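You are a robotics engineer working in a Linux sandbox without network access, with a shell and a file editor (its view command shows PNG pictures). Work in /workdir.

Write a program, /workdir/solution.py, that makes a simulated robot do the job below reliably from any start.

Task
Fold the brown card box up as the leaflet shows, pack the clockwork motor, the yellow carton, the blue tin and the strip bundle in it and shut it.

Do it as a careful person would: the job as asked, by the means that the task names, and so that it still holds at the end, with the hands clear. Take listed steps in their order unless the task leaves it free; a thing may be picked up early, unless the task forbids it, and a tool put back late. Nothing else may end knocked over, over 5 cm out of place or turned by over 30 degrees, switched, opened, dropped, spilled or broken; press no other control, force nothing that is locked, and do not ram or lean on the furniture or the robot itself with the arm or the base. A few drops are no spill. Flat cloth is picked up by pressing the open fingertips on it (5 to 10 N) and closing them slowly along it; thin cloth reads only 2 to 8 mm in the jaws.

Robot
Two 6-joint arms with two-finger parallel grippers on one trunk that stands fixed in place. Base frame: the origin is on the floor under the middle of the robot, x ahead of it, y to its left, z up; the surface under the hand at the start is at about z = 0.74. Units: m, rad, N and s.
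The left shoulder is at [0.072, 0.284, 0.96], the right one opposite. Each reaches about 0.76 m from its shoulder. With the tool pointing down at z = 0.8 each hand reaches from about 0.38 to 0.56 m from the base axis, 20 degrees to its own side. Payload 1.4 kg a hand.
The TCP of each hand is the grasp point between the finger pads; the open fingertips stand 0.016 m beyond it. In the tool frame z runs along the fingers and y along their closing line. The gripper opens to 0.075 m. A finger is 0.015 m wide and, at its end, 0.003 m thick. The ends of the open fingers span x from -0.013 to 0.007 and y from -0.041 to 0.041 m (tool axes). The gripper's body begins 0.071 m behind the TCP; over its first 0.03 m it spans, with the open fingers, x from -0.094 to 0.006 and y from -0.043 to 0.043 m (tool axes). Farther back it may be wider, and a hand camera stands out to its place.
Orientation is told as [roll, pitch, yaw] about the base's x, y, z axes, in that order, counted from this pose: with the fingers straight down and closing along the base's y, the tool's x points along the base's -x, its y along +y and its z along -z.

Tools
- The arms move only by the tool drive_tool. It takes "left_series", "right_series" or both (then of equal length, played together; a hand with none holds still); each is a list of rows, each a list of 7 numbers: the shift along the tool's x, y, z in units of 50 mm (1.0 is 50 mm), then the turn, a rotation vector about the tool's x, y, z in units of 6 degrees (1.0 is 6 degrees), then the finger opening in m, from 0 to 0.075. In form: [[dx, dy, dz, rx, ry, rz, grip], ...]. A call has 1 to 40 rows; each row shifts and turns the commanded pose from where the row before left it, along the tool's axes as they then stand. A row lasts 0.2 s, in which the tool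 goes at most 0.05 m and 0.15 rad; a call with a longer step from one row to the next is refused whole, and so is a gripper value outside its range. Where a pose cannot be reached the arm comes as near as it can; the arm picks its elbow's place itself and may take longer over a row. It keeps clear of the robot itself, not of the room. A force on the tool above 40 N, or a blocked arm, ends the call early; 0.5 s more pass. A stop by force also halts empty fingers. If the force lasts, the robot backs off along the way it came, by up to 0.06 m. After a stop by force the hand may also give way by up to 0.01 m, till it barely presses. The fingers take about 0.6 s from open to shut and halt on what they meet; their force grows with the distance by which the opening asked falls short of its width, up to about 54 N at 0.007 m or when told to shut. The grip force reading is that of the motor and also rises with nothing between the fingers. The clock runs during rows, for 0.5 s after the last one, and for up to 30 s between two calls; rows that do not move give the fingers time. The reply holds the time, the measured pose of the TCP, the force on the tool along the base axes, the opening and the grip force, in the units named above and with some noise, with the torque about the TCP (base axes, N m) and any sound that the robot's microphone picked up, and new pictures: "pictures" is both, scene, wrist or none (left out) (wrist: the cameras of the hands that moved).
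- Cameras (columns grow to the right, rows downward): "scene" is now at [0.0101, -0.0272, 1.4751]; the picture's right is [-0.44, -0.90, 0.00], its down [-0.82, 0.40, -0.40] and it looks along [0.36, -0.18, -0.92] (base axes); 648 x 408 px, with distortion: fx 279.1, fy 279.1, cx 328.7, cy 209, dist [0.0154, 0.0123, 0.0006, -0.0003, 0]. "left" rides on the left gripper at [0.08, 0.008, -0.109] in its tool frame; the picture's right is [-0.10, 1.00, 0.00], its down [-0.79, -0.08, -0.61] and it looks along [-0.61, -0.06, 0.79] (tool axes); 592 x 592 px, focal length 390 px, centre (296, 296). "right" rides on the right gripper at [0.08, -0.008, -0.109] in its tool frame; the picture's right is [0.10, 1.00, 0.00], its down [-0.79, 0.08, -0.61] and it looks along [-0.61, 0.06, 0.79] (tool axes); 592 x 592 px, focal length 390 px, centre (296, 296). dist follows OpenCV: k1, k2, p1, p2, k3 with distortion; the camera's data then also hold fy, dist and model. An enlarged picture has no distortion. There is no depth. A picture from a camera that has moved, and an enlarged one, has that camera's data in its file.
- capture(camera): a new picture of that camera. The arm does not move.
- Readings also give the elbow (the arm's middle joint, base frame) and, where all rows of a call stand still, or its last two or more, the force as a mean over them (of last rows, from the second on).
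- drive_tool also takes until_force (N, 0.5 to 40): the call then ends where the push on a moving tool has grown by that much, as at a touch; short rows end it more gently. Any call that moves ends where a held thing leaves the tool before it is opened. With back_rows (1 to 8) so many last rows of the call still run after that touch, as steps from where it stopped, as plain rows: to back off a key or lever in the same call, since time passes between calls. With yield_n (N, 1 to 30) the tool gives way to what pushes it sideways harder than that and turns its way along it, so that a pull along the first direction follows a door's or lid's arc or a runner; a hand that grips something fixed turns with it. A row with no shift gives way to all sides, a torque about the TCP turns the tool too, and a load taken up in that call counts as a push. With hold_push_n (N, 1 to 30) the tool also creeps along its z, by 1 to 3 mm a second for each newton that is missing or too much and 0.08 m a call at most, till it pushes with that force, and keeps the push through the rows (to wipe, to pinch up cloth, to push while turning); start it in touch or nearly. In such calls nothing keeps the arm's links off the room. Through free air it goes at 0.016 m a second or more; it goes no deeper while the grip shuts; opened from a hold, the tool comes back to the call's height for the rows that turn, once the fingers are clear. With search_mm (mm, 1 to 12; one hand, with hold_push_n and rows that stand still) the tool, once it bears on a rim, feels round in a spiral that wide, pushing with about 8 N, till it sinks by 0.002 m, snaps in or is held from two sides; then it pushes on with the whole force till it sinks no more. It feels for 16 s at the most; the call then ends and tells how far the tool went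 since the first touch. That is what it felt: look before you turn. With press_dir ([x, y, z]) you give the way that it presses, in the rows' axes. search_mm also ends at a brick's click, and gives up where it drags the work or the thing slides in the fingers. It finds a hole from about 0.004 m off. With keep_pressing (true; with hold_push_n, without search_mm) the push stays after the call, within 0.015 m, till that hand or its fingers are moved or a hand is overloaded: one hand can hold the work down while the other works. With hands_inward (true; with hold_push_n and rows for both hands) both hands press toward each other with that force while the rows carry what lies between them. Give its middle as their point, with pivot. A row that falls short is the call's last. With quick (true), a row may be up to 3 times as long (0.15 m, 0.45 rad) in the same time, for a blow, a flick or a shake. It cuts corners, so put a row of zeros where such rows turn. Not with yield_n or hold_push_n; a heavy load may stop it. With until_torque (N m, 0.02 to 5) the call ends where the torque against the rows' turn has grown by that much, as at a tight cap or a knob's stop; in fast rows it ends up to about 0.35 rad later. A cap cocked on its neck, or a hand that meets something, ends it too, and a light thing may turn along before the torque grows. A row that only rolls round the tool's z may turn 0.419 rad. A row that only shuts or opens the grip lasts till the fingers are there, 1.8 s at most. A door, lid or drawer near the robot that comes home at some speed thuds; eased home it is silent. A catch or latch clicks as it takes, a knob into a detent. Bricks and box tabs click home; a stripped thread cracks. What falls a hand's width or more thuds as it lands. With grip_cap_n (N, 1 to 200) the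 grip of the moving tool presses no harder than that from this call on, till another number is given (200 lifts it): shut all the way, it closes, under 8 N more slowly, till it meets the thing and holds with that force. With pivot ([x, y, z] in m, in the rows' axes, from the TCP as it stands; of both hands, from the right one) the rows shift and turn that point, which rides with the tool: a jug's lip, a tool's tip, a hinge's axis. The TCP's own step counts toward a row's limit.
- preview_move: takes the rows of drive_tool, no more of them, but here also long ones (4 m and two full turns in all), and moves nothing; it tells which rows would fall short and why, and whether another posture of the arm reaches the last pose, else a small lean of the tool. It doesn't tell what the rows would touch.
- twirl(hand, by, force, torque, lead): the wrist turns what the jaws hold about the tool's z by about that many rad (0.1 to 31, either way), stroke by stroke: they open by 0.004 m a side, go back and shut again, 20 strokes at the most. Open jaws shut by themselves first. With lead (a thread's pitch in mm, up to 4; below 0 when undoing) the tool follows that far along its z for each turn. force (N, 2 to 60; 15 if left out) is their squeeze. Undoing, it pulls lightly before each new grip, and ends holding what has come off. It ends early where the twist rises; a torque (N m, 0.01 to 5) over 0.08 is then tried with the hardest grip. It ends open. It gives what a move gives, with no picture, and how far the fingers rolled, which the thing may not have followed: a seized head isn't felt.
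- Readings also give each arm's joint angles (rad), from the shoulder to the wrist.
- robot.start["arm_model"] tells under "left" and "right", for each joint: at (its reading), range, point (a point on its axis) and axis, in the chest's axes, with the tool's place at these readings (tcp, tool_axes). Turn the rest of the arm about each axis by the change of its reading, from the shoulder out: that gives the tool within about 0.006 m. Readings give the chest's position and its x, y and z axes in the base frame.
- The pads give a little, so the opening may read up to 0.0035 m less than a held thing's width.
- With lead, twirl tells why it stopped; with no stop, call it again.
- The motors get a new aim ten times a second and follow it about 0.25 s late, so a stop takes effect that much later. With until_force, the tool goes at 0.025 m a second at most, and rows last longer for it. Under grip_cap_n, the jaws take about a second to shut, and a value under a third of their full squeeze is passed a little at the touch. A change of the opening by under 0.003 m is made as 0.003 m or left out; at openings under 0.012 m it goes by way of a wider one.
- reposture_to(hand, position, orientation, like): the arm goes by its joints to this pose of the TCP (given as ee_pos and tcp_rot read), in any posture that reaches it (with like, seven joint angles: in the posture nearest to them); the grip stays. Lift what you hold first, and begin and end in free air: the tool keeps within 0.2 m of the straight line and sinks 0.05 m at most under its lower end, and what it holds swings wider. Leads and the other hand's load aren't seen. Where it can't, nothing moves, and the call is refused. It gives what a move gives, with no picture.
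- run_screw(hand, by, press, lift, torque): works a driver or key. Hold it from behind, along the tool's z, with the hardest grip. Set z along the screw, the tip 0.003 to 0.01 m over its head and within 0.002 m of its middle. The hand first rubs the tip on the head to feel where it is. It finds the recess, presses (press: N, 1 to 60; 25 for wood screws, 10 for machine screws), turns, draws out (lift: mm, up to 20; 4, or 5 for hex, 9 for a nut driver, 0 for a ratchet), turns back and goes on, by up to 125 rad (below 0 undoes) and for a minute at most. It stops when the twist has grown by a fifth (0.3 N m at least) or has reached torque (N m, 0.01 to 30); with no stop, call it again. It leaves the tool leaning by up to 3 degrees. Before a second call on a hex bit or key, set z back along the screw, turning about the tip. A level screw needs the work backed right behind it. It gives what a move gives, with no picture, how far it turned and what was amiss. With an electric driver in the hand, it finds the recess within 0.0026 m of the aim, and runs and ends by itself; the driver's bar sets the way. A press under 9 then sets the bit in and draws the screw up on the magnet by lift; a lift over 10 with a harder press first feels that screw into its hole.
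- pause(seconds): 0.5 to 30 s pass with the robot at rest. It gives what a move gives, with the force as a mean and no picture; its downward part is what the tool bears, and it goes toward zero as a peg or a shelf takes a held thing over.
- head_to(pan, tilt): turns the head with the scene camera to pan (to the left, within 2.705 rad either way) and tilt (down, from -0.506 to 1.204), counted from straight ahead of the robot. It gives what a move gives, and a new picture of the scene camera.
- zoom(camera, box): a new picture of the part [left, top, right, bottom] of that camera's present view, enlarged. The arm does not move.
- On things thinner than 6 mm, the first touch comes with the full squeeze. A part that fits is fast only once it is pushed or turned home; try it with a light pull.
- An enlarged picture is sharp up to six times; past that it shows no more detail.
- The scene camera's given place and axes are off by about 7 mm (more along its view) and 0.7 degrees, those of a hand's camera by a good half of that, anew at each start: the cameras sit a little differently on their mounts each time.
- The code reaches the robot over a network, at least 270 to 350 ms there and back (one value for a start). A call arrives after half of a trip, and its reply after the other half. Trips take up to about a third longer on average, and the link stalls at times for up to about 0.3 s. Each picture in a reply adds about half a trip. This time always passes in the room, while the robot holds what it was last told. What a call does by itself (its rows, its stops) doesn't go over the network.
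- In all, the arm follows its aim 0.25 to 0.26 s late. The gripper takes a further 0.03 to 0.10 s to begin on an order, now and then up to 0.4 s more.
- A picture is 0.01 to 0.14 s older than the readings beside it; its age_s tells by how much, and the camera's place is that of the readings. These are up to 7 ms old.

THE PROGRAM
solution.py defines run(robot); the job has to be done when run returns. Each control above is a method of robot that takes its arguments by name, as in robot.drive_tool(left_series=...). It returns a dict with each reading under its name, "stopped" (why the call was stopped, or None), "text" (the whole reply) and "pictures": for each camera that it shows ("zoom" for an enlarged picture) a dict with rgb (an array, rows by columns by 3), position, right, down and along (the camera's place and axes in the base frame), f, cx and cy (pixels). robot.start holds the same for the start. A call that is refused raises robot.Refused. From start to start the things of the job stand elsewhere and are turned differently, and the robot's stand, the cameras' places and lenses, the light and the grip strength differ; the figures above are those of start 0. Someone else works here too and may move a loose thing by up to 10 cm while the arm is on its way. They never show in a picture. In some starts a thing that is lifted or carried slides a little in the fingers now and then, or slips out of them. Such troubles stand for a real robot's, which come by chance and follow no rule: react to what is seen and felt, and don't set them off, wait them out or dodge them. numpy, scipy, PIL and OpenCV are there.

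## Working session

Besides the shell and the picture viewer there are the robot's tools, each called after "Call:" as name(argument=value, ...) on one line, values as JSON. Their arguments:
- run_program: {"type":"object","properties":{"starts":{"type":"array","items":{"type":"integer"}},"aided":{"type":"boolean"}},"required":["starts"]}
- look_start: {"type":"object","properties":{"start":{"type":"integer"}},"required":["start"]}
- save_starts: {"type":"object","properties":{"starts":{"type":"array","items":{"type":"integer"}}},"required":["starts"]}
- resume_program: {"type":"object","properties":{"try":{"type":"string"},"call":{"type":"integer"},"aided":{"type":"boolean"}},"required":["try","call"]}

Start 0 reads:
t: 0.0
left_ee_pos: [0.2706, -0.0227, 0.9774]
left_tcp_rot: [-0.005, 0.006, -0.003]
left_ft_force: [-0.2, 0.4, 0.2]
left_wrist_torque: [-0.01, 0.0, 0.01]
left_opening: 0.0749
left_grasp_force: 0.0
left_joint angles: [0.901, 0.564, 0.0, 1.112, 1.466, 1.564, 0.897]
left_elbow: [0.16, 0.1739, 1.183]
right_ee_pos: [0.3206, -0.3506, 0.9795]
right_tcp_rot: [0.002, -0.004, 0.003]
right_ft_force: [-0.5, -0.6, -0.5]
right_wrist_torque: [-0.01, 0.03, 0.0]
right_opening: 0.0749
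right_grasp_force: 0.0
right_joint angles: [-0.166, 0.138, 0.0, 1.679, 1.321, 1.569, -0.169]
right_elbow: [0.1151, -0.3089, 1.2221]
chest position: [-0.0001, 0.0001, 0.96]
chest axes: [[1.0, -0.0004, 0.0], [0.0004, 1.0, 0.0], [0.0, 0.0, 1.0]]
head pan, tilt: [-0.452, 1.157]
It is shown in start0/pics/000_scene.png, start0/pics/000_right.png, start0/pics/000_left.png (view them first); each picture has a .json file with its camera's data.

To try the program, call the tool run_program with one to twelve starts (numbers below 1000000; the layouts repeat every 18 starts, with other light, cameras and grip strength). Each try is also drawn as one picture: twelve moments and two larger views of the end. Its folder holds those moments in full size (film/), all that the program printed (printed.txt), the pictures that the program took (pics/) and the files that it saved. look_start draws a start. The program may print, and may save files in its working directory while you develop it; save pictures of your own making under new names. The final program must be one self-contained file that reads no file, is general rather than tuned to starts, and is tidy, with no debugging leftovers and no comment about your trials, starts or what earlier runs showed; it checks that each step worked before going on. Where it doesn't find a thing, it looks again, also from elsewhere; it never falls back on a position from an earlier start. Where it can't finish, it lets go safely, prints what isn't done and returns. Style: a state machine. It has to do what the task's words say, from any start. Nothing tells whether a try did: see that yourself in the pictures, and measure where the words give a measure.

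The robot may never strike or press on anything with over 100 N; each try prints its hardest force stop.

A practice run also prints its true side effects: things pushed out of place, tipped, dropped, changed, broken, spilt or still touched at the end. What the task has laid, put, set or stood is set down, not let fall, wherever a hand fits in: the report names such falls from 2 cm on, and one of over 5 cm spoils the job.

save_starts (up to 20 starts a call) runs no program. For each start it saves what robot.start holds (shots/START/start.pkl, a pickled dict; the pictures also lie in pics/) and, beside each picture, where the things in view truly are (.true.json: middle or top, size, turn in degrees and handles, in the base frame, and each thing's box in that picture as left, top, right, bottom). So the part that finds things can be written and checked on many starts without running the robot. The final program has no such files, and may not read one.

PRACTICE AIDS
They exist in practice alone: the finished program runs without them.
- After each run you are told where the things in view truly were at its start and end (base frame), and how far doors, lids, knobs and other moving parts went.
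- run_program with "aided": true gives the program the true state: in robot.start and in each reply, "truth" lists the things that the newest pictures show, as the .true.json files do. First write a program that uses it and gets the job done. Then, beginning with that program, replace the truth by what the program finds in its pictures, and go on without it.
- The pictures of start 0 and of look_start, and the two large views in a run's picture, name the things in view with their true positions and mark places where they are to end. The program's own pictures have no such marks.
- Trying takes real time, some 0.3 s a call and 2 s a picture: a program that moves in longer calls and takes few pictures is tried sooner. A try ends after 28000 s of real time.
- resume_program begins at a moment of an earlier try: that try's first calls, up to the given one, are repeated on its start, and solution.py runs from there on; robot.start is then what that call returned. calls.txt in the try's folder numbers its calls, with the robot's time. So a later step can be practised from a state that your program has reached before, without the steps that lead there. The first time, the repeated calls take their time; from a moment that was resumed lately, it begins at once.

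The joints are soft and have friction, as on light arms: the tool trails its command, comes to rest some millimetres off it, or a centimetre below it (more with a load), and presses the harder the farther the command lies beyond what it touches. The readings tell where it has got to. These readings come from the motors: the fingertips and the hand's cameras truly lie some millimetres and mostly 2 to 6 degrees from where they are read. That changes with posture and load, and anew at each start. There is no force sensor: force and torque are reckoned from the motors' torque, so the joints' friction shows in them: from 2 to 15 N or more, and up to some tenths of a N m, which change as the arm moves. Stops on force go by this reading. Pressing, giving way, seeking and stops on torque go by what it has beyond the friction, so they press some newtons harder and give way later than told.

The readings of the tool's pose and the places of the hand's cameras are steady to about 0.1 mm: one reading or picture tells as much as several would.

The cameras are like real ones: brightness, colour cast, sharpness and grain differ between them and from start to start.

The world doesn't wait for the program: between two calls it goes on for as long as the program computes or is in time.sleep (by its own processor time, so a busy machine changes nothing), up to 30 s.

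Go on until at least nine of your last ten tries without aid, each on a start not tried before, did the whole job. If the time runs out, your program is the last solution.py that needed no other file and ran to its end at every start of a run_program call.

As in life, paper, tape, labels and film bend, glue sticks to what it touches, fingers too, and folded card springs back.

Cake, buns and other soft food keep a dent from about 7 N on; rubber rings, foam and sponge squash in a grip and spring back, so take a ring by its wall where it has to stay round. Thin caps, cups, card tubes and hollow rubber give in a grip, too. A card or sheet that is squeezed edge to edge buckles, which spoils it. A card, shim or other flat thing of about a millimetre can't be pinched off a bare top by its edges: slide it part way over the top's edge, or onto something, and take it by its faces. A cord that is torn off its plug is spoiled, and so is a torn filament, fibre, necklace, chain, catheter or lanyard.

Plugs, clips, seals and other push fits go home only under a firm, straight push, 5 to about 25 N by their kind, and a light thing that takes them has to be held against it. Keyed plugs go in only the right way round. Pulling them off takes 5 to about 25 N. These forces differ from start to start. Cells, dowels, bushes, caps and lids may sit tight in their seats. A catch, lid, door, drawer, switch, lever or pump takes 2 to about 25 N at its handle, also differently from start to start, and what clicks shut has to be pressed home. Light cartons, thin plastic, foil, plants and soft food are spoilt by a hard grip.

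```bash
cd /workdir; ls -laR . | head -50; cat start0/pics/*.json; nproc; free -g; python3 -V
```

```text
.:
total 16
drwxr-xr-x  4 agent agent 4096 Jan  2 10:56 .
drwxr-xr-x 22 root  root  4096 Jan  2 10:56 ..
drwxr-xr-x  2 agent agent 4096 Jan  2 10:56 pics
drwxr-xr-x  3 agent agent 4096 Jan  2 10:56 start0

./pics:
total 8
drwxr-xr-x 2 agent agent 4096 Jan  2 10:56 .
drwxr-xr-x 4 agent agent 4096 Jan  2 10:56 ..

./start0:
total 12
drwxr-xr-x 3 agent agent 4096 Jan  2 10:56 .
drwxr-xr-x 4 agent agent 4096 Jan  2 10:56 ..
drwxr-xr-x 2 agent agent 4096 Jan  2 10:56 pics

./start0/pics:
total 1336
drwxr-xr-x 2 agent agent   4096 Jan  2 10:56 .
drwxr-xr-x 3 agent agent   4096 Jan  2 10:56 ..
-rw-r--r-- 1 agent agent    200 Jan  1  1970 000_left.json
-rw-r--r-- 1 agent agent 507671 Jan  1  1970 000_left.png
-rw-r--r-- 1 agent agent    199 Jan  1  1970 000_right.json
-rw-r--r-- 1 agent agent 407929 Jan  1  1970 000_right.png
-rw-r--r-- 1 agent agent    274 Jan  1  1970 000_scene.json
-rw-r--r-- 1 agent agent 426172 Jan  1  1970 000_scene.png
{"position": [0.1909, -0.0145, 1.0859], "right": [0.0995, 0.995, -0.0048], "down": [0.7899, -0.0761, 0.6085], "along": [0.6051, -0.0644, -0.7936], "f": 390.3, "cx": 296.0, "cy": 296.0, "age_s": 0.024}{"position": [0.2407, -0.3581, 1.0887], "right": [-0.1026, 0.9947, 0.0023], "down": [0.7848, 0.0796, 0.6147], "along": [0.6113, 0.0648, -0.7888], "f": 390.3, "cx": 296.0, "cy": 296.0, "age_s": 0.018}{"position": [0.0101, -0.0272, 1.4751], "right": [-0.4367, -0.8996, 0.0], "down": [-0.824, 0.4, -0.4014], "along": [0.3611, -0.1753, -0.9159], "f": 279.1, "cx": 328.7, "cy": 209.0, "fy": 279.1, "dist": [0.0154, 0.0123, 0.0006, -0.0003, 0], "model": "radial", "age_s": 0.019}2
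               total        used        free      shared  buff/cache   available
Mem:               3           0           3           0           0           3
Swap:              0           0           0
Python 3.13.15
```

View /workdir/start0/pics/000_scene.png

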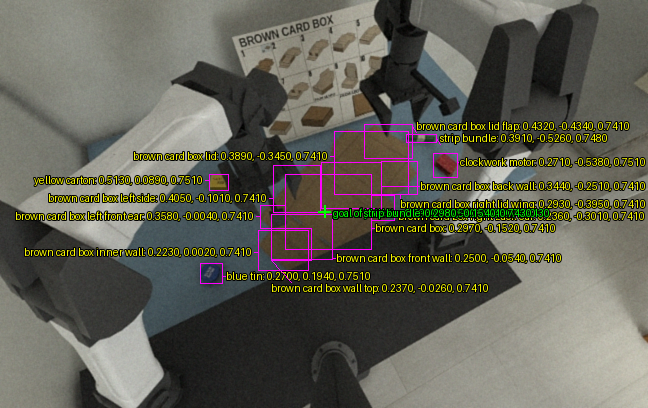

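View /workdir/start0/pics/000_right.png

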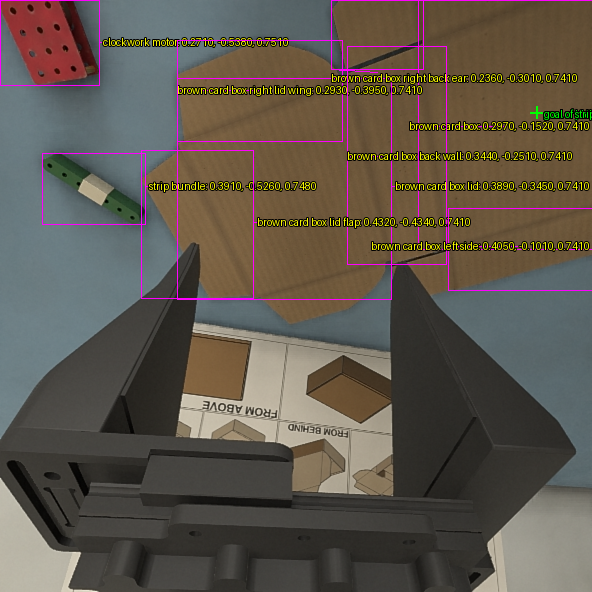

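View /workdir/start0/pics/000_left.png

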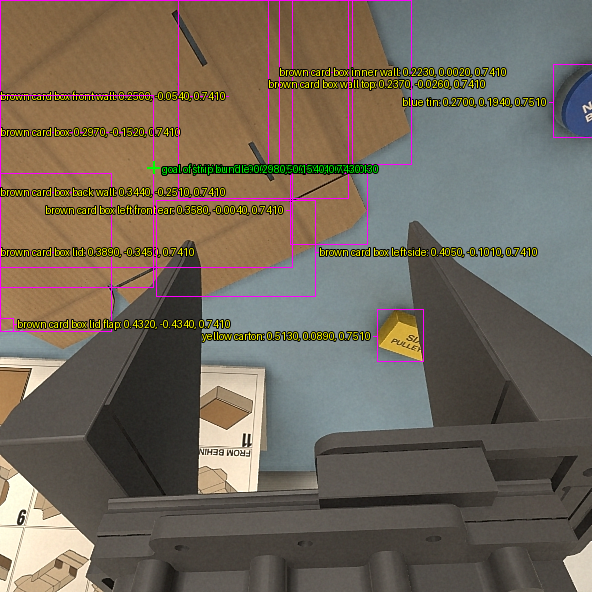

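Call:
save_starts(starts=[0,1,2,3,4,5,6,7,8,9,10,11,12,13,14,15,16,17])

```text
shots/0: start.pkl, pics/000_scene.true.json, pics/000_right.true.json, pics/000_left.true.json
shots/1: start.pkl, pics/000_scene.true.json, pics/000_right.true.json, pics/000_left.true.json
shots/2: start.pkl, pics/000_scene.true.json, pics/000_right.true.json, pics/000_left.true.json
shots/3: start.pkl, pics/000_scene.true.json, pics/000_right.true.json, pics/000_left.true.json
shots/4: start.pkl, pics/000_scene.true.json, pics/000_right.true.json, pics/000_left.true.json
shots/5: start.pkl, pics/000_scene.true.json, pics/000_right.true.json, pics/000_left.true.json
shots/6: start.pkl, pics/000_scene.true.json, pics/000_right.true.json, pics/000_left.true.json
shots/7: start.pkl, pics/000_scene.true.json, pics/000_right.true.json, pics/000_left.true.json
shots/8: start.pkl, pics/000_scene.true.json, pics/000_right.true.json, pics/000_left.true.json
shots/9: start.pkl, pics/000_scene.true.json, pics/000_right.true.json, pics/000_left.true.json
shots/10: start.pkl, pics/000_scene.true.json, pics/000_right.true.json, pics/000_left.true.json
shots/11: start.pkl, pics/000_scene.true.json, pics/000_right.true.json, pics/000_left.true.json
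shots/12: start.pkl, pics/000_scene.true.json, pics/000_right.true.json, pics/000_left.true.json
shots/13: start.pkl, pics/000_scene.true.json, pics/000_right.true.json, pics/000_left.true.json
shots/14: start.pkl, pics/000_scene.true.json, pics/000_right.true.json, pics/000_left.true.json
shots/15: start.pkl, pics/000_scene.true.json, pics/000_right.true.json, pics/000_left.true.json
shots/16: start.pkl, pics/000_scene.true.json, pics/000_right.true.json, pics/000_left.true.json
shots/17: start.pkl, pics/000_scene.true.json, pics/000_right.true.json, pics/000_left.true.json
```

```bash
cd /workdir; ls -R shots/0; cat shots/0/pics/000_scene.true.json; python3 -c "
import pickle
d=pickle.load(open('shots/0/start.pkl','rb'))
for k,v in d.items():
    if k=='pictures':
        for c,p in v.items(): print(c,{a:(b if a!='rgb' else b.shape) for a,b in p.items()})
    else: print(k,':',v)
"; pip list 2>/dev/null
```

```text
shots/0:
pics
start.pkl

shots/0/pics:
000_left.json
000_left.png
000_left.true.json
000_right.json
000_right.png
000_right.true.json
000_scene.json
000_scene.png
000_scene.true.json
{"time_s": 0.0, "things": [{"name": "brown card box", "centre": [0.297, -0.152, 0.741], "size": [0.183, 0.163, 0.003], "yaw": -154.0, "tilt": 0, "foot_top_z": [0.74, 0.743], "box": [285, 174, 371, 249]}, {"name": "clockwork motor", "centre": [0.271, -0.538, 0.751], "size": [0.064, 0.042, 0.022], "yaw": 14.0, "tilt": 0, "foot_top_z": [0.74, 0.762], "box": [433, 153, 457, 177]}, {"name": "brown card box inside", "top": [0.298, -0.154, 0.743], "size": [0.156, 0.126], "yaw": -154.0}, {"name": "yellow carton", "centre": [0.513, 0.089, 0.751], "size": [0.062, 0.042, 0.022], "yaw": 65.0, "tilt": 0, "foot_top_z": [0.74, 0.762], "box": [209, 174, 228, 190]}, {"name": "blue tin", "centre":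 [0.27, 0.194, 0.751], "size": [0.047, 0.047, 0.022], "yaw": 128.0, "tilt": 0, "foot_top_z": [0.74, 0.762], "box": [200, 263, 222, 283]}, {"name": "strip bundle", "centre": [0.391, -0.526, 0.748], "size": [0.089, 0.013, 0.017], "yaw": 58.0, "tilt": 0, "foot_top_z": [0.74, 0.757], "box": [406, 134, 436, 142]}, {"name": "brown card box wall top", "centre": [0.237, -0.026, 0.741], "moves": "turns", "axis": [0.9, 0.43, 0.0], "pivot": [0.238, -0.029, 0.741], "now": -0.0, "shut_open": [90.0, 0.0], "box": [271, 228, 311, 260]}, {"name": "brown card box front wall", "centre": [0.25, -0.054, 0.741], "moves": "turns", "axis": [0.9, 0.43, 0.0], "pivot": [0.262, -0.079, 0.741], "now": -0.0, "shut_open": [90.0, 0.0], "box": [271, 214, 332, 259]}, {"name": "brown card box inner wall", "centre": [0.223, 0.002, 0.741], "handles": [[0.215, 0.019, 0.741]], "moves": "turns", "axis": [0.9, 0.43, 0.0], "pivot": [0.235, -0.023, 0.741], "now": -0.0, "shut_open": [90.0, 0.0], "box": [258, 230, 308, 270]}, {"name": "brown card box right lid wing", "centre": [0.293, -0.395, 0.741], "handles": [[0.282, -0.414, 0.741]], "moves": "turns", "axis": [-0.43, 0.9, 0.0], "pivot": [0.31, -0.382, 0.741], "now": 0.0, "shut_open": [90.0, 0.0], "box": [381, 161, 417, 194]}, {"name": "brown card box lid", "centre": [0.389, -0.345, 0.741], "moves": "turns", "axis": [-0.9, -0.43, 0.0], "pivot": [0.356, -0.276, 0.741], "now": 0.0, "shut_open": [90.0, 0.0], "box": [334, 131, 408, 194]}, {"name": "brown card box left front ear", "centre": [0.358, -0.004, 0.741], "handles": [[0.338, 0.012, 0.741]], "moves": "turns", "axis": [0.9, 0.43, 0.0], "pivot": [0.371, -0.03, 0.741], "now": -0.0, "shut_open": [90.0, 0.0], "box": [260, 205, 285, 228]}, {"name": "brown card box right back ear", "centre": [0.236, -0.301, 0.741], "handles":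 [[0.25, -0.319, 0.741]], "moves": "turns", "axis": [-0.9, -0.43, 0.0], "pivot": [0.223, -0.274, 0.741], "now": 0.0, "shut_open": [90.0, 0.0], "box": [371, 195, 394, 220]}, {"name": "brown card box back wall", "centre": [0.344, -0.251, 0.741], "moves": "turns", "axis": [-0.9, -0.43, 0.0], "pivot": [0.332, -0.226, 0.741], "now": -0.0, "shut_open": [90.0, 0.0], "box": [321, 162, 381, 208]}, {"name": "brown card box lid flap", "centre": [0.432, -0.434, 0.741], "handles": [[0.439, -0.449, 0.741]], "moves": "turns", "axis": [-0.9, -0.43, 0.0], "pivot": [0.422, -0.414, 0.741], "now": 0.0, "shut_open": [90.0, 0.0], "box": [364, 124, 412, 158]}, {"name": "brown card box left side", "centre": [0.405, -0.101, 0.741], "moves": "turns", "axis": [0.43, -0.9, 0.0], "pivot": [0.38, -0.113, 0.741], "now": 0.0, "shut_open": [90.0, 0.0], "box": [273, 165, 320, 212]}]}stopped : None
text : t: 0.0
left_ee_pos: [0.2706, -0.0227, 0.9774]
left_tcp_rot: [-0.005, 0.006, -0.003]
left_ft_force: [-0.2, 0.4, 0.2]
left_wrist_torque: [-0.01, 0.0, 0.01]
left_opening: 0.0749
left_grasp_force: 0.0
left_joint angles: [0.901, 0.564, 0.0, 1.112, 1.466, 1.564, 0.897]
left_elbow: [0.16, 0.1739, 1.183]
right_ee_pos: [0.3206, -0.3506, 0.9795]
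right_tcp_rot: [0.002, -0.004, 0.003]
right_ft_force: [-0.5, -0.6, -0.5]
right_wrist_torque: [-0.01, 0.03, 0.0]
right_opening: 0.0749
right_grasp_force: 0.0
right_joint angles: [-0.166, 0.138, 0.0, 1.679, 1.321, 1.569, -0.169]
right_elbow: [0.1151, -0.3089, 1.2221]
chest position: [-0.0001, 0.0001, 0.96]
chest axes: [[1.0, -0.0004, 0.0], [0.0004, 1.0, 0.0], [0.0, 0.0, 1.0]]
head pan, tilt: [-0.452, 1.157]
t : 0.0
left_ee_pos : [0.2706, -0.0227, 0.9774]
left_tcp_rot : [-0.005, 0.006, -0.003]
left_ft_force : [-0.2, 0.4, 0.2]
left_wrist_torque : [-0.01, 0.0, 0.01]
left_opening : 0.0749
left_grasp_force : 0.0
left_joint angles : [0.901, 0.564, 0.0, 1.112, 1.466, 1.564, 0.897]
left_elbow : [0.16, 0.1739, 1.183]
right_ee_pos : [0.3206, -0.3506, 0.9795]
right_tcp_rot : [0.002, -0.004, 0.003]
right_ft_force : [-0.5, -0.6, -0.5]
right_wrist_torque : [-0.01, 0.03, 0.0]
right_opening : 0.0749
right_grasp_force : 0.0
right_joint angles : [-0.166, 0.138, 0.0, 1.679, 1.321, 1.569, -0.169]
right_elbow : [0.1151, -0.3089, 1.2221]
chest position : [-0.0001, 0.0001, 0.96]
chest axes : [[1.0, -0.0004, 0.0], [0.0004, 1.0, 0.0], [0.0, 0.0, 1.0]]
head pan, tilt : [-0.452, 1.157]
scene {'position': array([ 0.0101, -0.0272,  1.4751]), 'right': array([-0.4367, -0.8996,  0.    ]), 'down': array([-0.824 ,  0.4   , -0.4014]), 'along': array([ 0.3611, -0.1753, -0.9159]), 'f': 279.1, 'cx': 328.7, 'cy': 209.0, 'fy': 279.1, 'dist': array([ 0.0154,  0.0123,  0.0006, -0.0003,  0.    ]), 'model': 'radial', 'age_s': 0.019, 'rgb': (408, 648, 3)}
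right {'position': array([ 0.2407, -0.3581,  1.0887]), 'right': array([-0.1026,  0.9947,  0.0023]), 'down': array([0.7848, 0.0796, 0.6147]), 'along': array([ 0.6113,  0.0648, -0.7888]), 'f': 390.3, 'cx': 296.0, 'cy': 296.0, 'age_s': 0.018, 'rgb': (592, 592, 3)}
left {'position': array([ 0.1909, -0.0145,  1.0859]), 'right': array([ 0.0995,  0.995 , -0.0048]), 'down': array([ 0.7899, -0.0761,  0.6085]), 'along': array([ 0.6051, -0.0644, -0.7936]), 'f': 390.3, 'cx': 296.0, 'cy': 296.0, 'age_s': 0.024, 'rgb': (592, 592, 3)}
arm_model : {'left': {'at': [0.89972, 0.56322, 0.0, 1.11125, 1.4659, 1.56364, 0.8971], 'range': [[-2.58309, 3.01942], [-1.53589, 2.05949], [0.0, 0.0], [0.03491, 3.05433], [-1.53589, 1.53589], [0.03491, 3.10669], [-2.05949, 2.05949]], 'point': [[0.06, 0.3, -0.0409], [0.0724, 0.2843, 0.0], [0.0724, 0.2843, 0.0], [0.1601, 0.1739, 0.2232], [0.3154, -0.0218, 0.2576], [0.3401, -0.0528, 0.1836], [0.3153, -0.022, 0.1483]], 'axis': [[0.0, 0.0, -1.0], [0.7832, 0.6218, 0.0], [0.0, 0.0, 0.0], [0.7832, 0.6218, 0.0], [0.7832, 0.6218, 0.0], [0.6218, -0.7832, 0.0012], [0.0048, 0.0053, 1.0]], 'slides': [False, False, False, False, False, False, False], 'tcp': [0.2707, -0.0226, 0.0175], 'tool_axes': [[-1.0, 0.0027, 0.0048], [0.0027, 1.0, -0.0054], [-0.0048, -0.0053, -1.0]]}, 'right': {'at': [-0.16528, 0.13736, 0.0, 1.6797, 1.32191, 1.56853, -0.16982], 'range': [[-2.58309, 3.01942], [-1.53589, 2.05949], [0.0, 0.0], [0.03491, 3.05433], [-1.53589, 1.53589], [0.03491, 3.10669], [-2.05949, 2.05949]], 'point': [[0.06, -0.3, -0.0409], [0.0797, -0.3033, 0.0], [0.0797, -0.3033, 0.0], [0.1154, -0.3092, 0.2615], [0.3642, -0.3507, 0.26], [0.4033, -0.3573, 0.1861], [0.3645, -0.3507, 0.1507]], 'axis': [[0.0, 0.0, 1.0], [0.1646, 0.9864, 0.0], [0.0, 0.0, 0.0], [0.1646, 0.9864, 0.0], [0.1646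, 0.9864, 0.0], [-0.9864, 0.1646, -0.0026], [0.0029, 0.0018, -1.0]], 'slides': [False, False, False, False, False, False, False], 'tcp': [0.3208, -0.3507, 0.0196], 'tool_axes': [[-1.0, -0.0046, -0.003], [-0.0046, 1.0, 0.0018], [0.0029, 0.0018, -1.0]]}}
```

```bash
cd /workdir; python3 -c "
from PIL import Image
for g in range(3):
    W=Image.new('RGB',(648*2,408*3))
    for i in range(6):
        W.paste(Image.open(f'shots/{g*6+i}/pics/000_scene.png'),((i%2)*648,(i//2)*408))
    W.save(f'pics/m{g}.png')
"
```

```text
(no output)
```

View /workdir/pics/m0.png

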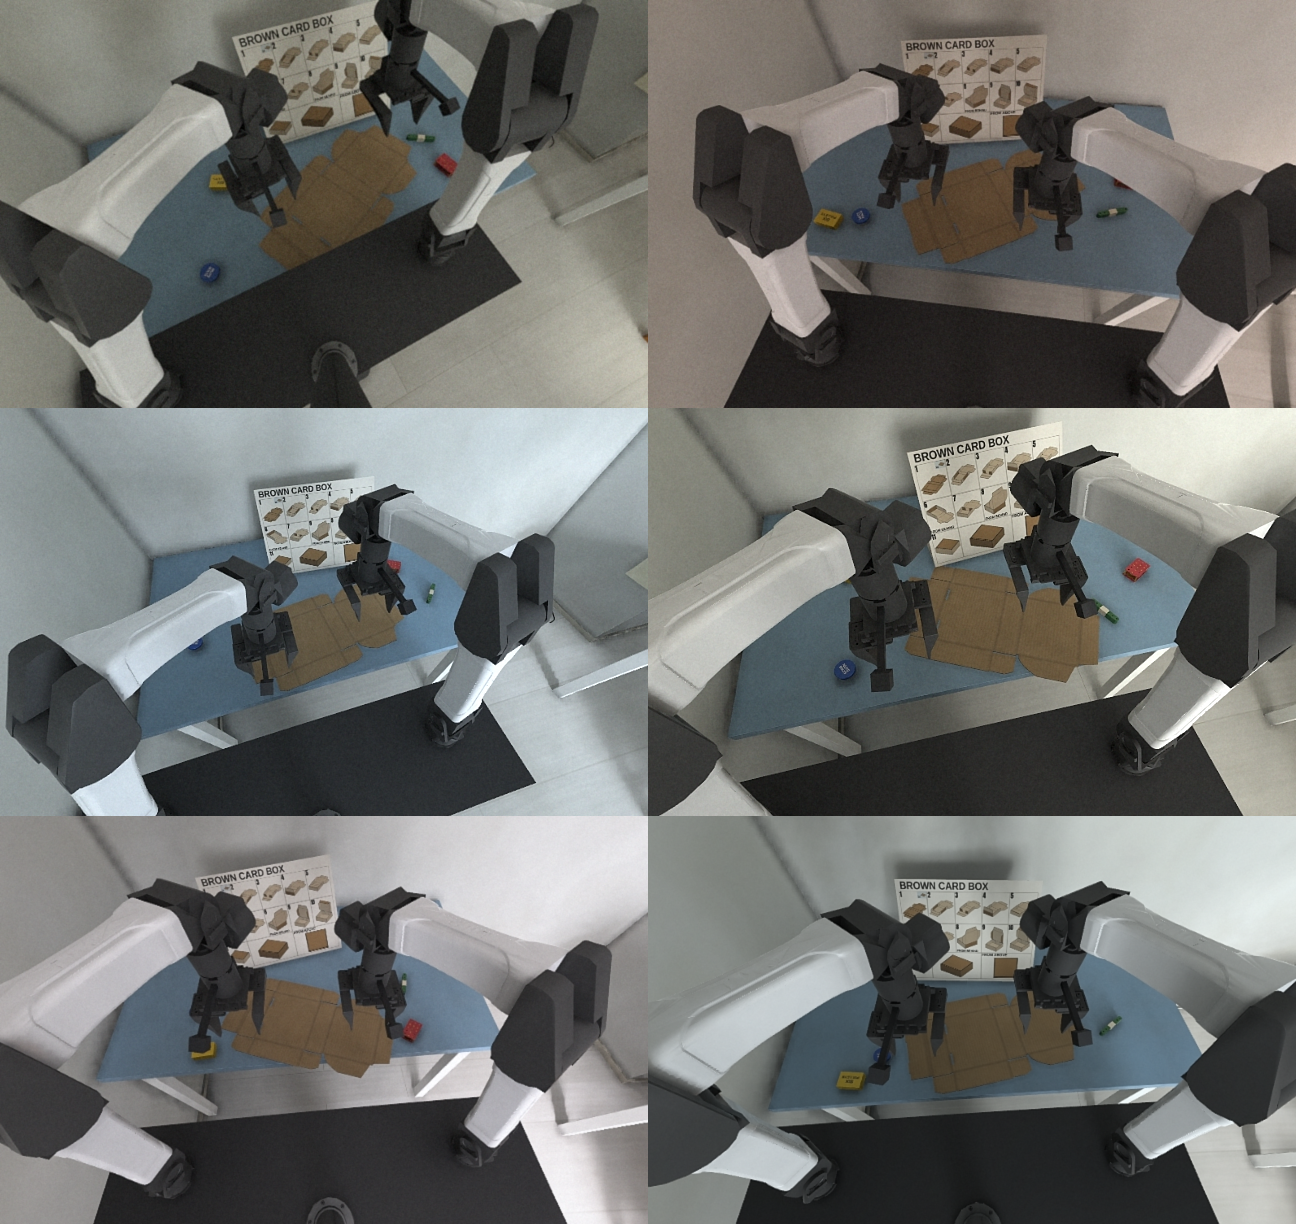

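```bash
cd /workdir; python3 -c "
import json,pickle
for s in range(18):
    T={}
    for c in ['scene','left','right']:
        for t in json.load(open(f'shots/{s}/pics/000_{c}.true.json'))['things']:
            T[t['name']]=t
    d=pickle.load(open(f'shots/{s}/start.pkl','rb'))
    print(s,d['left_ee_pos'],d['right_ee_pos'],d['chest position'],d['head pan, tilt'])
    for n,t in T.items():
        if 'moves' not in t: print('   ',n,t.get('centre',t.get('top')),t['size'],t['yaw'])
"; python3 -c "
import numpy,scipy,cv2,PIL; print(numpy.__version__,scipy.__version__,cv2.__version__)
import importlib
for m in ['matplotlib','mujoco','skimage','sklearn','torch']:
    try: importlib.import_module(m); print(m,'ok')
    except Exception as e: print(m,'no')
"
```

```text
0 [0.2706, -0.0227, 0.9774] [0.3206, -0.3506, 0.9795] [-0.0001, 0.0001, 0.96] [-0.452, 1.157]
    brown card box [0.297, -0.152, 0.741] [0.183, 0.163, 0.003] -154.0
    clockwork motor [0.271, -0.538, 0.751] [0.064, 0.042, 0.022] 14.0
    brown card box inside [0.298, -0.154, 0.743] [0.156, 0.126] -154.0
    yellow carton [0.513, 0.089, 0.751] [0.062, 0.042, 0.022] 65.0
    blue tin [0.27, 0.194, 0.751] [0.047, 0.047, 0.022] 128.0
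    strip bundle [0.391, -0.526, 0.748] [0.089, 0.013, 0.017] 58.0
1 [0.3531, 0.1752, 0.9511] [0.3191, -0.0954, 0.9507] [-0.0, -0.0001, 0.9598] [0.12, 1.031]
    brown card box [0.48, 0.067, 0.741] [0.183, 0.163, 0.003] -151.0
    clockwork motor [0.62, -0.383, 0.751] [0.064, 0.042, 0.022] -99.0
    brown card box inside [0.481, 0.065, 0.743] [0.156, 0.126] -151.0
    yellow carton [0.379, 0.463, 0.751] [0.062, 0.042, 0.022] 79.0
    blue tin [0.398, 0.375, 0.751] [0.047, 0.047, 0.022] 35.0
    strip bundle [0.5, -0.328, 0.748] [0.089, 0.013, 0.017] -72.0
2 [0.2719, 0.0292, 0.9522] [0.3255, -0.2237, 0.9934] [-0.0, 0.0001, 0.9601] [-0.297, 0.979]
    brown card box [0.449, -0.075, 0.741] [0.183, 0.163, 0.003] -172.0
    clockwork motor [0.658, -0.474, 0.751] [0.064, 0.042, 0.022] 61.0
    brown card box inside [0.449, -0.077, 0.743] [0.156, 0.126] -172.0
    yellow carton [0.69, 0.099, 0.751] [0.062, 0.042, 0.022] -100.0
    blue tin [0.521, 0.272, 0.751] [0.047, 0.047, 0.022] 71.0
    strip bundle [0.493, -0.555, 0.748] [0.089, 0.013, 0.017] -41.0
3 [0.2665, 0.0566, 0.9968] [0.3321, -0.2103, 0.9759] [0.0001, -0.0001, 0.9599] [-0.215, 1.028]
    brown card box [0.474, -0.092, 0.741] [0.183, 0.163, 0.003] 155.0
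    clockwork motor [0.515, -0.587, 0.751] [0.064, 0.042, 0.022] 120.0
    brown card box inside [0.473, -0.094, 0.743] [0.156, 0.126] 155.0
    yellow carton [0.685, 0.217, 0.751] [0.062, 0.042, 0.022] 146.0
    blue tin [0.379, 0.229, 0.751] [0.047, 0.047, 0.022] -150.0
    strip bundle [0.406, -0.441, 0.748] [0.089, 0.013, 0.017] -151.0
4 [0.2961, 0.1538, 1.0203] [0.3109, -0.1186, 0.981] [-0.0001, 0.0, 0.96] [-0.093, 1.044]
    brown card box [0.484, 0.088, 0.741] [0.183, 0.163, 0.003] 160.0
    clockwork motor [0.403, -0.293, 0.751] [0.064, 0.042, 0.022] 142.0
    brown card box inside [0.484, 0.086, 0.743] [0.156, 0.126] 160.0
    yellow carton [0.389, 0.336, 0.751] [0.062, 0.042, 0.022] 94.0
    blue tin [0.531, 0.376, 0.751] [0.047, 0.047, 0.022] -179.0
    strip bundle [0.586, -0.311, 0.748] [0.089, 0.013, 0.017] -15.0
5 [0.2528, 0.1051, 1.0111] [0.2926, -0.1597, 0.9925] [-0.0002, 0.0001, 0.96] [-0.054, 1.045]
    brown card box [0.406, -0.016, 0.741] [0.183, 0.163, 0.003] -170.0
    brown card box inside [0.406, -0.018, 0.743] [0.156, 0.126] -170.0
    yellow carton [0.293, 0.322, 0.751] [0.062, 0.042, 0.022] 83.0
    blue tin [0.36, 0.245, 0.751] [0.047, 0.047, 0.022] 101.0
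    strip bundle [0.418, -0.434, 0.748] [0.089, 0.013, 0.017] 124.0
6 [0.2729, -0.0098, 0.9524] [0.2739, -0.3254, 1.0103] [0.0001, 0.0001, 0.9601] [-0.389, 1.075]
    brown card box [0.349, -0.141, 0.741] [0.183, 0.163, 0.003] -149.0
    clockwork motor [0.495, -0.612, 0.751] [0.064, 0.042, 0.022] 144.0
    brown card box inside [0.349, -0.143, 0.743] [0.156, 0.126] -149.0
    yellow carton [0.306, 0.21, 0.751] [0.062, 0.042, 0.022] 127.0
    blue tin [0.434, 0.238, 0.751] [0.047, 0.047, 0.022] 32.0
    strip bundle [0.256, -0.485, 0.748] [0.089, 0.013, 0.017] 65.0
7 [0.2761, 0.4414, 0.9709] [0.2913, -0.1641, 1.0214] [-0.0001, 0.0003, 0.96] [-0.094, 0.983]
    brown card box [0.473, -0.01, 0.741] [0.183, 0.163, 0.003] -167.0
    clockwork motor [0.606, -0.429, 0.751] [0.064, 0.042, 0.022] 19.0
    brown card box inside [0.473, -0.011, 0.743] [0.156, 0.126] -167.0
    yellow carton [0.67, 0.315, 0.751] [0.062, 0.042, 0.022] -143.0
    blue tin [0.461, 0.289, 0.751] [0.047, 0.047, 0.022] -83.0
    strip bundle [0.522, -0.508, 0.748] [0.089, 0.013, 0.017] 36.0
8 [0.268, 0.0493, 0.9522] [0.3198, -0.2316, 0.9913] [0.0, -0.0001, 0.9599] [-0.271, 1.11]
    brown card box [0.35, -0.035, 0.741] [0.183, 0.163, 0.003] -172.0
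    clockwork motor [0.425, -0.527, 0.751] [0.064, 0.042, 0.022] 76.0
    brown card box inside [0.35, -0.037, 0.743] [0.156, 0.126] -172.0
    yellow carton [0.348, 0.237, 0.751] [0.062, 0.042, 0.022] -16.0
    blue tin [0.436, 0.315, 0.751] [0.047, 0.047, 0.022] 154.0
    strip bundle [0.287, -0.477, 0.748] [0.089, 0.013, 0.017] 47.0
9 [0.3253, 0.0768, 0.9518] [0.3159, -0.2363, 1.0104] [-0.0002, -0.0, 0.9598] [-0.297, 1.107]
    brown card box [0.414, -0.032, 0.741] [0.183, 0.163, 0.003] 142.0
    clockwork motor [0.542, -0.395, 0.751] [0.064, 0.042, 0.022] -101.0
    brown card box inside [0.413, -0.033, 0.743] [0.156, 0.126] 142.0
    yellow carton [0.356, 0.219, 0.751] [0.062, 0.042, 0.022] 70.0
    blue tin [0.267, 0.185, 0.751] [0.047, 0.047, 0.022] 165.0
    strip bundle [0.323, -0.539, 0.748] [0.089, 0.013, 0.017] 106.0
10 [0.3245, 0.085, 0.9515] [0.3266, -0.2217, 0.9726] [0.0001, -0.0001, 0.9601] [-0.298, 1.049]
    brown card box [0.378, -0.038, 0.741] [0.183, 0.163, 0.003] 150.0
    clockwork motor [0.601, -0.448, 0.751] [0.064, 0.042, 0.022] 62.0
    brown card box inside [0.377, -0.04, 0.743] [0.156, 0.126] 150.0
    yellow carton [0.556, 0.203, 0.751] [0.062, 0.042, 0.022] 27.0
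    blue tin [0.401, 0.221, 0.751] [0.047, 0.047, 0.022] 126.0
    strip bundle [0.484, -0.512, 0.748] [0.089, 0.013, 0.017] -113.0
11 [0.2711, 0.0326, 0.9521] [0.2817, -0.1781, 1.0136] [0.0, -0.0001, 0.9602] [-0.106, 1.014]
    brown card box [0.433, -0.061, 0.741] [0.183, 0.163, 0.003] 167.0
    clockwork motor [0.604, -0.539, 0.751] [0.064, 0.042, 0.022] 133.0
    brown card box inside [0.433, -0.062, 0.743] [0.156, 0.126] 167.0
    yellow carton [0.35, 0.217, 0.751] [0.062, 0.042, 0.022] -5.0
    strip bundle [0.471, -0.432, 0.748] [0.089, 0.013, 0.017] 170.0
12 [0.2573, 0.087, 0.9918] [0.3815, -0.2177, 0.9507] [-0.0001, -0.0002, 0.96] [-0.166, 1.026]
    brown card box [0.423, -0.047, 0.741] [0.183, 0.163, 0.003] -169.0
    clockwork motor [0.651, -0.41, 0.751] [0.064, 0.042, 0.022] -14.0
    brown card box inside [0.424, -0.048, 0.743] [0.156, 0.126] -169.0
    yellow carton [0.348, 0.287, 0.751] [0.062, 0.042, 0.022] 140.0
    blue tin [0.572, 0.221, 0.751] [0.047, 0.047, 0.022] 120.0
    strip bundle [0.583, -0.527, 0.748] [0.089, 0.013, 0.017] -20.0
13 [0.2599, 0.0844, 0.9918] [0.3217, -0.2287, 0.9517] [-0.0, 0.0, 0.96] [-0.12, 1.185]
    brown card box [0.294, 0.02, 0.741] [0.183, 0.163, 0.003] -167.0
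    clockwork motor [0.274, -0.438, 0.751] [0.064, 0.042, 0.022] -30.0
    brown card box inside [0.294, 0.019, 0.743] [0.156, 0.126] -167.0
    yellow carton [0.433, 0.264, 0.751] [0.062, 0.042, 0.022] -171.0
    blue tin [0.311, 0.328, 0.751] [0.047, 0.047, 0.022] 4.0
14 [0.2699, 0.0444, 0.9518] [0.3295, -0.2167, 0.9516] [-0.0001, 0.0001, 0.96] [-0.274, 0.953]
    brown card box [0.501, -0.092, 0.741] [0.183, 0.163, 0.003] 151.0
    clockwork motor [0.66, -0.449, 0.751] [0.064, 0.042, 0.022] 59.0
    brown card box inside [0.5, -0.093, 0.743] [0.156, 0.126] 151.0
    yellow carton [0.641, 0.14, 0.751] [0.062, 0.042, 0.022] 89.0
    blue tin [0.492, 0.21, 0.751] [0.047, 0.047, 0.022] -102.0
    strip bundle [0.483, -0.524, 0.748] [0.089, 0.013, 0.017] 1.0
15 [0.3261, 0.2231, 0.9517] [0.2639, -0.0683, 0.994] [-0.0, 0.0001, 0.9599] [0.138, 1.101]
    brown card box [0.453, 0.123, 0.741] [0.183, 0.163, 0.003] 174.0
    clockwork motor [0.454, -0.298, 0.751] [0.064, 0.042, 0.022] 84.0
    brown card box inside [0.453, 0.121, 0.743] [0.156, 0.126] 174.0
    yellow carton [0.294, 0.391, 0.751] [0.062, 0.042, 0.022] 88.0
    blue tin [0.412, 0.488, 0.751] [0.047, 0.047, 0.022] 62.0
    strip bundle [0.297, -0.243, 0.748] [0.089, 0.013, 0.017] -63.0
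16 [0.2692, 0.0419, 0.9521] [0.3838, -0.2474, 0.9507] [-0.0001, 0.0001, 0.9601] [0.031, 1.0]
    brown card box [0.267, -0.003, 0.741] [0.183, 0.163, 0.003] -161.0
    clockwork motor [0.311, -0.465, 0.751] [0.064, 0.042, 0.022] -18.0
    brown card box inside [0.267, -0.005, 0.743] [0.156, 0.126] -161.0
    yellow carton [0.507, 0.234, 0.751] [0.062, 0.042, 0.022] -34.0
    blue tin [0.284, 0.291, 0.751] [0.047, 0.047, 0.022] 38.0
    strip bundle [0.198, -0.368, 0.748] [0.089, 0.013, 0.017] -123.0
17 [0.2729, -0.0099, 0.9533] [0.2825, -0.2751, 1.0144] [-0.0, 0.0001, 0.9601] [-0.405, 1.112]
    brown card box [0.355, -0.109, 0.741] [0.183, 0.163, 0.003] -173.0
    clockwork motor [0.417, -0.52, 0.751] [0.064, 0.042, 0.022] -170.0
    brown card box inside [0.356, -0.111, 0.743] [0.156, 0.126] -173.0
    yellow carton [0.272, 0.186, 0.751] [0.062, 0.042, 0.022] 138.0
    blue tin [0.462, 0.231, 0.751] [0.047, 0.047, 0.022] -73.0
    strip bundle [0.245, -0.503, 0.748] [0.089, 0.013, 0.017] 33.0
2.3.5 1.16.1 4.12.0
matplotlib no
mujoco ok
skimage no
sklearn no
torch no
```

```bash
cd /workdir; cat > solution.py <<'EOF'
import numpy as np
def run(robot):
    # move both hands outwards
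    r=robot.drive_tool(left_series=[[0,0.8,-0.2,0,0,0,0.075]]*6,right_series=[[0,-0.8,-0.2,0,0,0,0.075]]*6,pictures="both")
    print(r['text'])
    r=robot.head_to(pan=-0.215,tilt=1.028)
    print(r['text'])
    r=robot.zoom(camera='scene',box=[250,10,440,170])
    print(r['text'])
    for b in [[255,40,345,105],[335,20,425,85],[265,75,355,140],[345,55,435,120],[275,105,365,170],[345,90,435,155]]:
        r=robot.zoom(camera='scene',box=b)
    r=robot.zoom(camera='scene',box=[240,140,470,290])
    print({k:v for k,v in r['pictures']['zoom'].items() if k!='rgb'},r['pictures']['zoom']['rgb'].shape)
EOF
```

```text
(no output)
```

Call:
run_program(starts=[3], aided=true)

```text
start 3: the program ran to its end; ended at 8 s after 10 calls; force stops 0; side effects: none; picture: runs/002_start3/film.png
truly, at the start (base frame, m): brown card box middle [0.474, -0.092, 0.741], turned 155.0 degrees; clockwork motor middle [0.515, -0.587, 0.751], turned 120.0 degrees; brown card box inside top [0.473, -0.094, 0.743], turned 155.0 degrees; yellow carton middle [0.685, 0.217, 0.751], turned 146.0 degrees; blue tin middle [0.379, 0.229, 0.751], turned -150.0 degrees; strip bundle middle [0.406, -0.441, 0.748], turned -151.0 degrees; brown card box right lid wing middle [0.285, -0.244, 0.741], turned to 0.0 degrees (shut 90.0, open 0.0); brown card box right back ear middle [0.321, -0.14, 0.741], turned to 0.0 degrees (shut 90.0, open 0.0); brown card box lid middle [0.385, -0.286, 0.741], turned to 0.0 degrees (shut 90.0, open 0.0); brown card box back wall middle [0.428, -0.191, 0.741], turned to -0.0 degrees (shut 90.0, open 0.0); brown card box right side middle [0.366, -0.042, 0.741], turned to 0.0 degrees (shut 90.0, open 0.0); brown card box lid flap middle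 [0.343, -0.376, 0.741], turned to 0.0 degrees (shut 90.0, open 0.0); brown card box right front ear middle [0.411, 0.055, 0.741], turned to -0.0 degrees (shut 90.0, open 0.0); brown card box left lid wing middle [0.482, -0.334, 0.741], turned to 0.0 degrees (shut 90.0, open 0.0); brown card box left back ear middle [0.537, -0.24, 0.741], turned to 0.0 degrees (shut 90.0, open 0.0); brown card box left side middle [0.582, -0.142, 0.741], turned to -0.0 degrees (shut 90.0, open 0.0)
truly, at the end (base frame, m): brown card box middle [0.474, -0.092, 0.741], turned 155.0 degrees; clockwork motor middle [0.515, -0.587, 0.751], turned 120.0 degrees; brown card box inside top [0.473, -0.094, 0.743], turned 155.0 degrees; yellow carton middle [0.685, 0.217, 0.751], turned 146.0 degrees; blue tin middle [0.379, 0.229, 0.751], turned -150.0 degrees; strip bundle middle [0.406, -0.441, 0.748], turned -151.0 degrees; brown card box lid flap middle [0.343, -0.376, 0.741], turned to 0.0 degrees (shut 90.0, open 0.0); brown card box lid middle [0.385, -0.286, 0.741], turned to 0.0 degrees (shut 90.0, open 0.0); brown card box left lid wing middle [0.482, -0.334, 0.741], turned to 0.0 degrees (shut 90.0, open 0.0); brown card box right lid wing middle [0.285, -0.244, 0.741], turned to 0.0 degrees (shut 90.0, open 0.0); brown card box right front ear middle [0.411, 0.055, 0.741], turned to -0.0 degrees (shut 90.0, open 0.0); brown card box back wall middle [0.428, -0.191, 0.741], turned to -0.0 degrees (shut 90.0, open 0.0); brown card box left back ear middle [0.537, -0.24, 0.741], turned to 0.0 degrees (shut 90.0, open 0.0); brown card box right back ear middle [0.321, -0.14, 0.741], turned to 0.0 degrees (shut 90.0, open 0.0); brown card box right side middle [0.366, -0.042, 0.741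], turned to 0.0 degrees (shut 90.0, open 0.0); brown card box inner wall middle [0.546, 0.063, 0.741], turned to -0.0 degrees (shut 90.0, open 0.0)
truly, parts that move: brown card box right lid wing turns from 90 (shut) to 0 (open) degrees: 0 at the start, 0 to 0 on the way, 0 at the end; brown card box right back ear turns from 90 (shut) to 0 (open) degrees: 0 at the start, 0 to 0 on the way, 0 at the end; brown card box lid turns from 90 (shut) to 0 (open) degrees: 0 at the start, 0 to 0 on the way, 0 at the end; brown card box back wall turns from 90 (shut) to 0 (open) degrees: -0 at the start, -0 to -0 on the way, -0 at the end; brown card box right side turns from 90 (shut) to 0 (open) degrees: 0 at the start, 0 to 0 on the way, 0 at the end; brown card box lid flap turns from 90 (shut) to 0 (open) degrees: 0 at the start, 0 to 0 on the way, 0 at the end; brown card box right front ear turns from 90 (shut) to 0 (open) degrees: -0 at the start, -0 to -0 on the way, -0 at the end; brown card box left lid wing turns from 90 (shut) to 0 (open) degrees: 0 at the start, 0 to 0 on the way, 0 at the end
t: 1.7
left_ee_pos: [0.2681, 0.2166, 1.0341]
left_tcp_rot: [-0.002, -0.002, -0.003]
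left_ft_force: [0.6, 0.1, 0.1]
left_wrist_torque: [0.05, -0.03, 0.0]
left_opening: 0.075
left_grasp_force: 0.0
left_joint angles: [0.319, -0.007, 0.0, 1.616, 1.531, 1.571, 0.316]
left_elbow: [0.077, 0.2939, 1.2241]
left hand out of reach, approached as far as the arm can: row 5 (row 5: joint 4 at its end (1 is at the shoulder); short by 0.041 m and 0.0 rad)
right_ee_pos: [0.3307, -0.4061, 1.0234]
right_tcp_rot: [0.0, 0.012, -0.005]
right_ft_force: [1.8, 0.0, 1.1]
right_wrist_torque: [-0.01, 0.02, -0.02]
right_opening: 0.075
right_grasp_force: 0.1
right_joint angles: [-0.325, 0.257, 0.0, 1.363, 1.532, 1.574, -0.319]
right_elbow: [0.1432, -0.328, 1.215]
left joints allow a turn about the tool's z of: [1.745, -1.047]
right joints allow a turn about the tool's z of: [0.0, -1.745]
chest position: [0.0001, -0.0001, 0.9599]
chest axes: [[1.0, 0.0, 0.0], [0.0, 1.0, 0.0], [0.0, 0.0, 1.0]]
head pan, tilt: [-0.215, 1.028]
t: 3.5
left_ee_pos: [0.2682, 0.2172, 1.0341]
left_tcp_rot: [0.0, -0.002, -0.002]
left_ft_force: [1.1, 0.2, 0.2]
left_wrist_torque: [-0.03, -0.01, 0.0]
left_opening: 0.075
left_grasp_force: 0.1
left_joint angles: [0.318, -0.007, 0.0, 1.616, 1.531, 1.571, 0.316]
left_elbow: [0.077, 0.2939, 1.2241]
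right_ee_pos: [0.331, -0.4061, 1.0233]
right_tcp_rot: [0.0, 0.01, -0.003]
right_ft_force: [0.1, -0.1, 0.1]
right_wrist_torque: [-0.02, 0.04, 0.0]
right_opening: 0.075
right_grasp_force: 0.1
right_joint angles: [-0.323, 0.257, 0.0, 1.363, 1.532, 1.574, -0.319]
right_elbow: [0.1432, -0.328, 1.215]
chest position: [0.0001, -0.0001, 0.9599]
chest axes: [[1.0, 0.0, 0.0], [0.0, 1.0, 0.0], [0.0, 0.0, 1.0]]
head pan, tilt: [-0.215, 1.028]
2.59 times; it has an f, cx and cy of its own
{'position': array([ 0.0245, -0.0154,  1.4838]), 'right': array([-0.2137, -0.9769,  0.    ]), 'down': array([-0.8366,  0.183 , -0.5164]), 'along': array([ 0.5045, -0.1103, -0.8563]), 'f': 890.9, 'cx': 252.3, 'cy': 188.8, 'age_s': 0.024} (411, 648, 3)
```

```bash
cd /workdir; ls -R runs/002_start3; cat runs/002_start3/calls.txt
```

```text
runs/002_start3:
calls.txt
film
film.png
pics
printed.txt
solution.py

runs/002_start3/film:
00_0s.png
01_0s.png
02_2s.png
03_2s.png
04_2s.png
05_2s.png
06_4s.png
07_4s.png
08_4s.png
09_4s.png
10_8s.png
11_8s.png

runs/002_start3/pics:
000_left.json
000_left.png
000_right.json
000_right.png
000_scene.json
000_scene.png
001_left.json
001_left.png
001_right.json
001_right.png
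001_scene.json
001_scene.png
002_scene.json
002_scene.png
003_zoom.json
003_zoom.png
004_zoom.json
004_zoom.png
005_zoom.json
005_zoom.png
006_zoom.json
006_zoom.png
007_zoom.json
007_zoom.png
008_zoom.json
008_zoom.png
009_zoom.json
009_zoom.png
010_zoom.json
010_zoom.png
1 1.7 s drive_tool
2 3.5 s head_to
3 4.0 s zoom
4 4.5 s zoom
5 4.9 s zoom
6 5.4 s zoom
7 5.9 s zoom
8 6.4 s zoom
9 6.9 s zoom
10 7.4 s zoom
```

View /workdir/runs/002_start3/film.png

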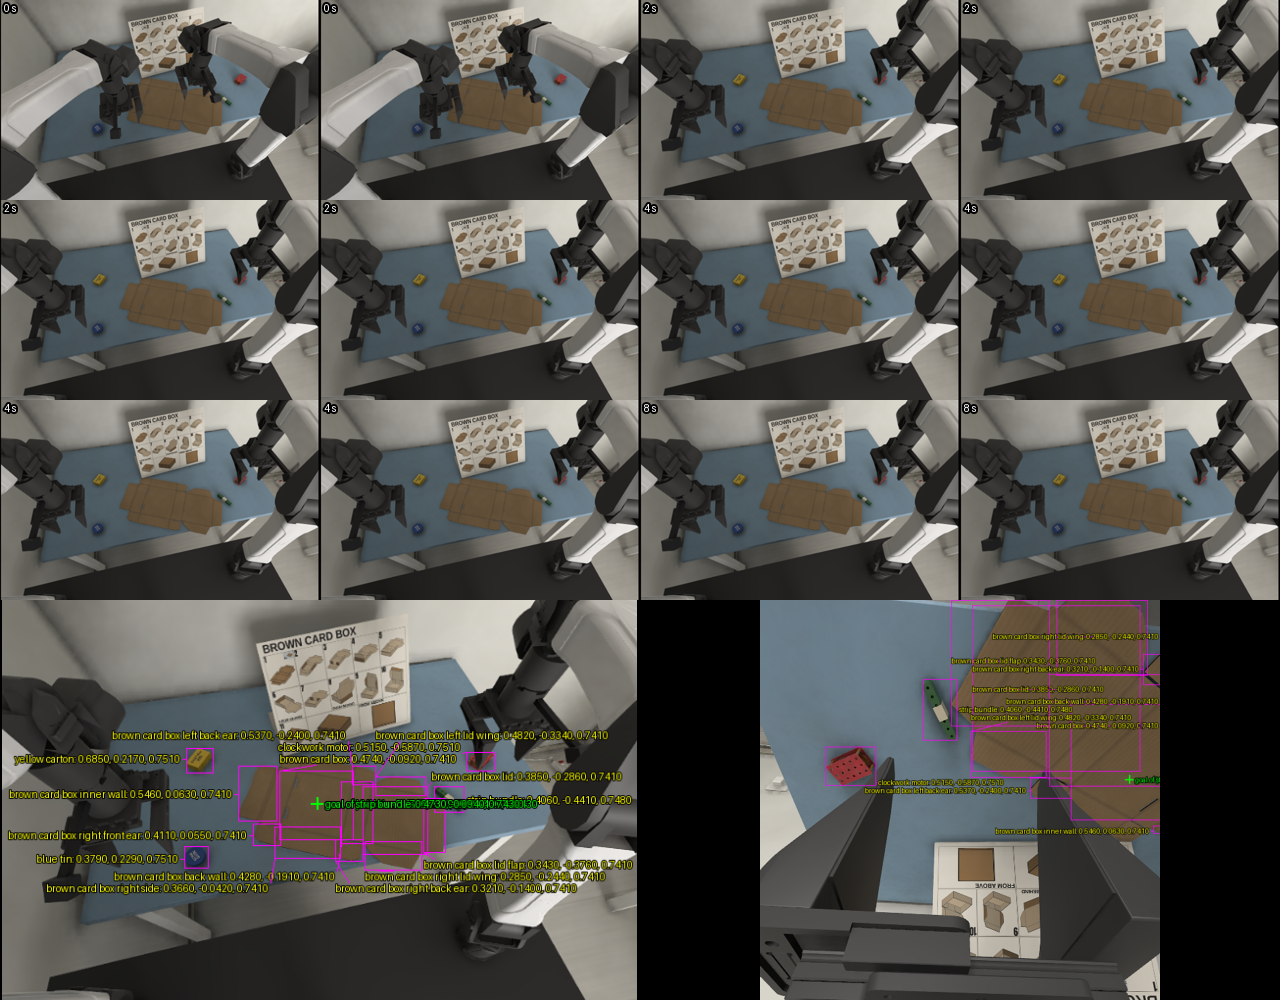

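```bash
cd /workdir; python3 -c "
from PIL import Image
ims=[Image.open(f'runs/002_start3/pics/{i:03d}_zoom.png') for i in range(3,11)]
print([i.size for i in ims])
W=Image.new('RGB',(1300,1400))
for k,i in enumerate(ims[1:7]): W.paste(i,((k%2)*650,(k//2)*466))
W.save('pics/a.png')
"
```

```text
[(648, 411), (648, 411), (648, 411), (648, 411), (648, 411), (648, 411), (648, 411), (648, 411)]
```

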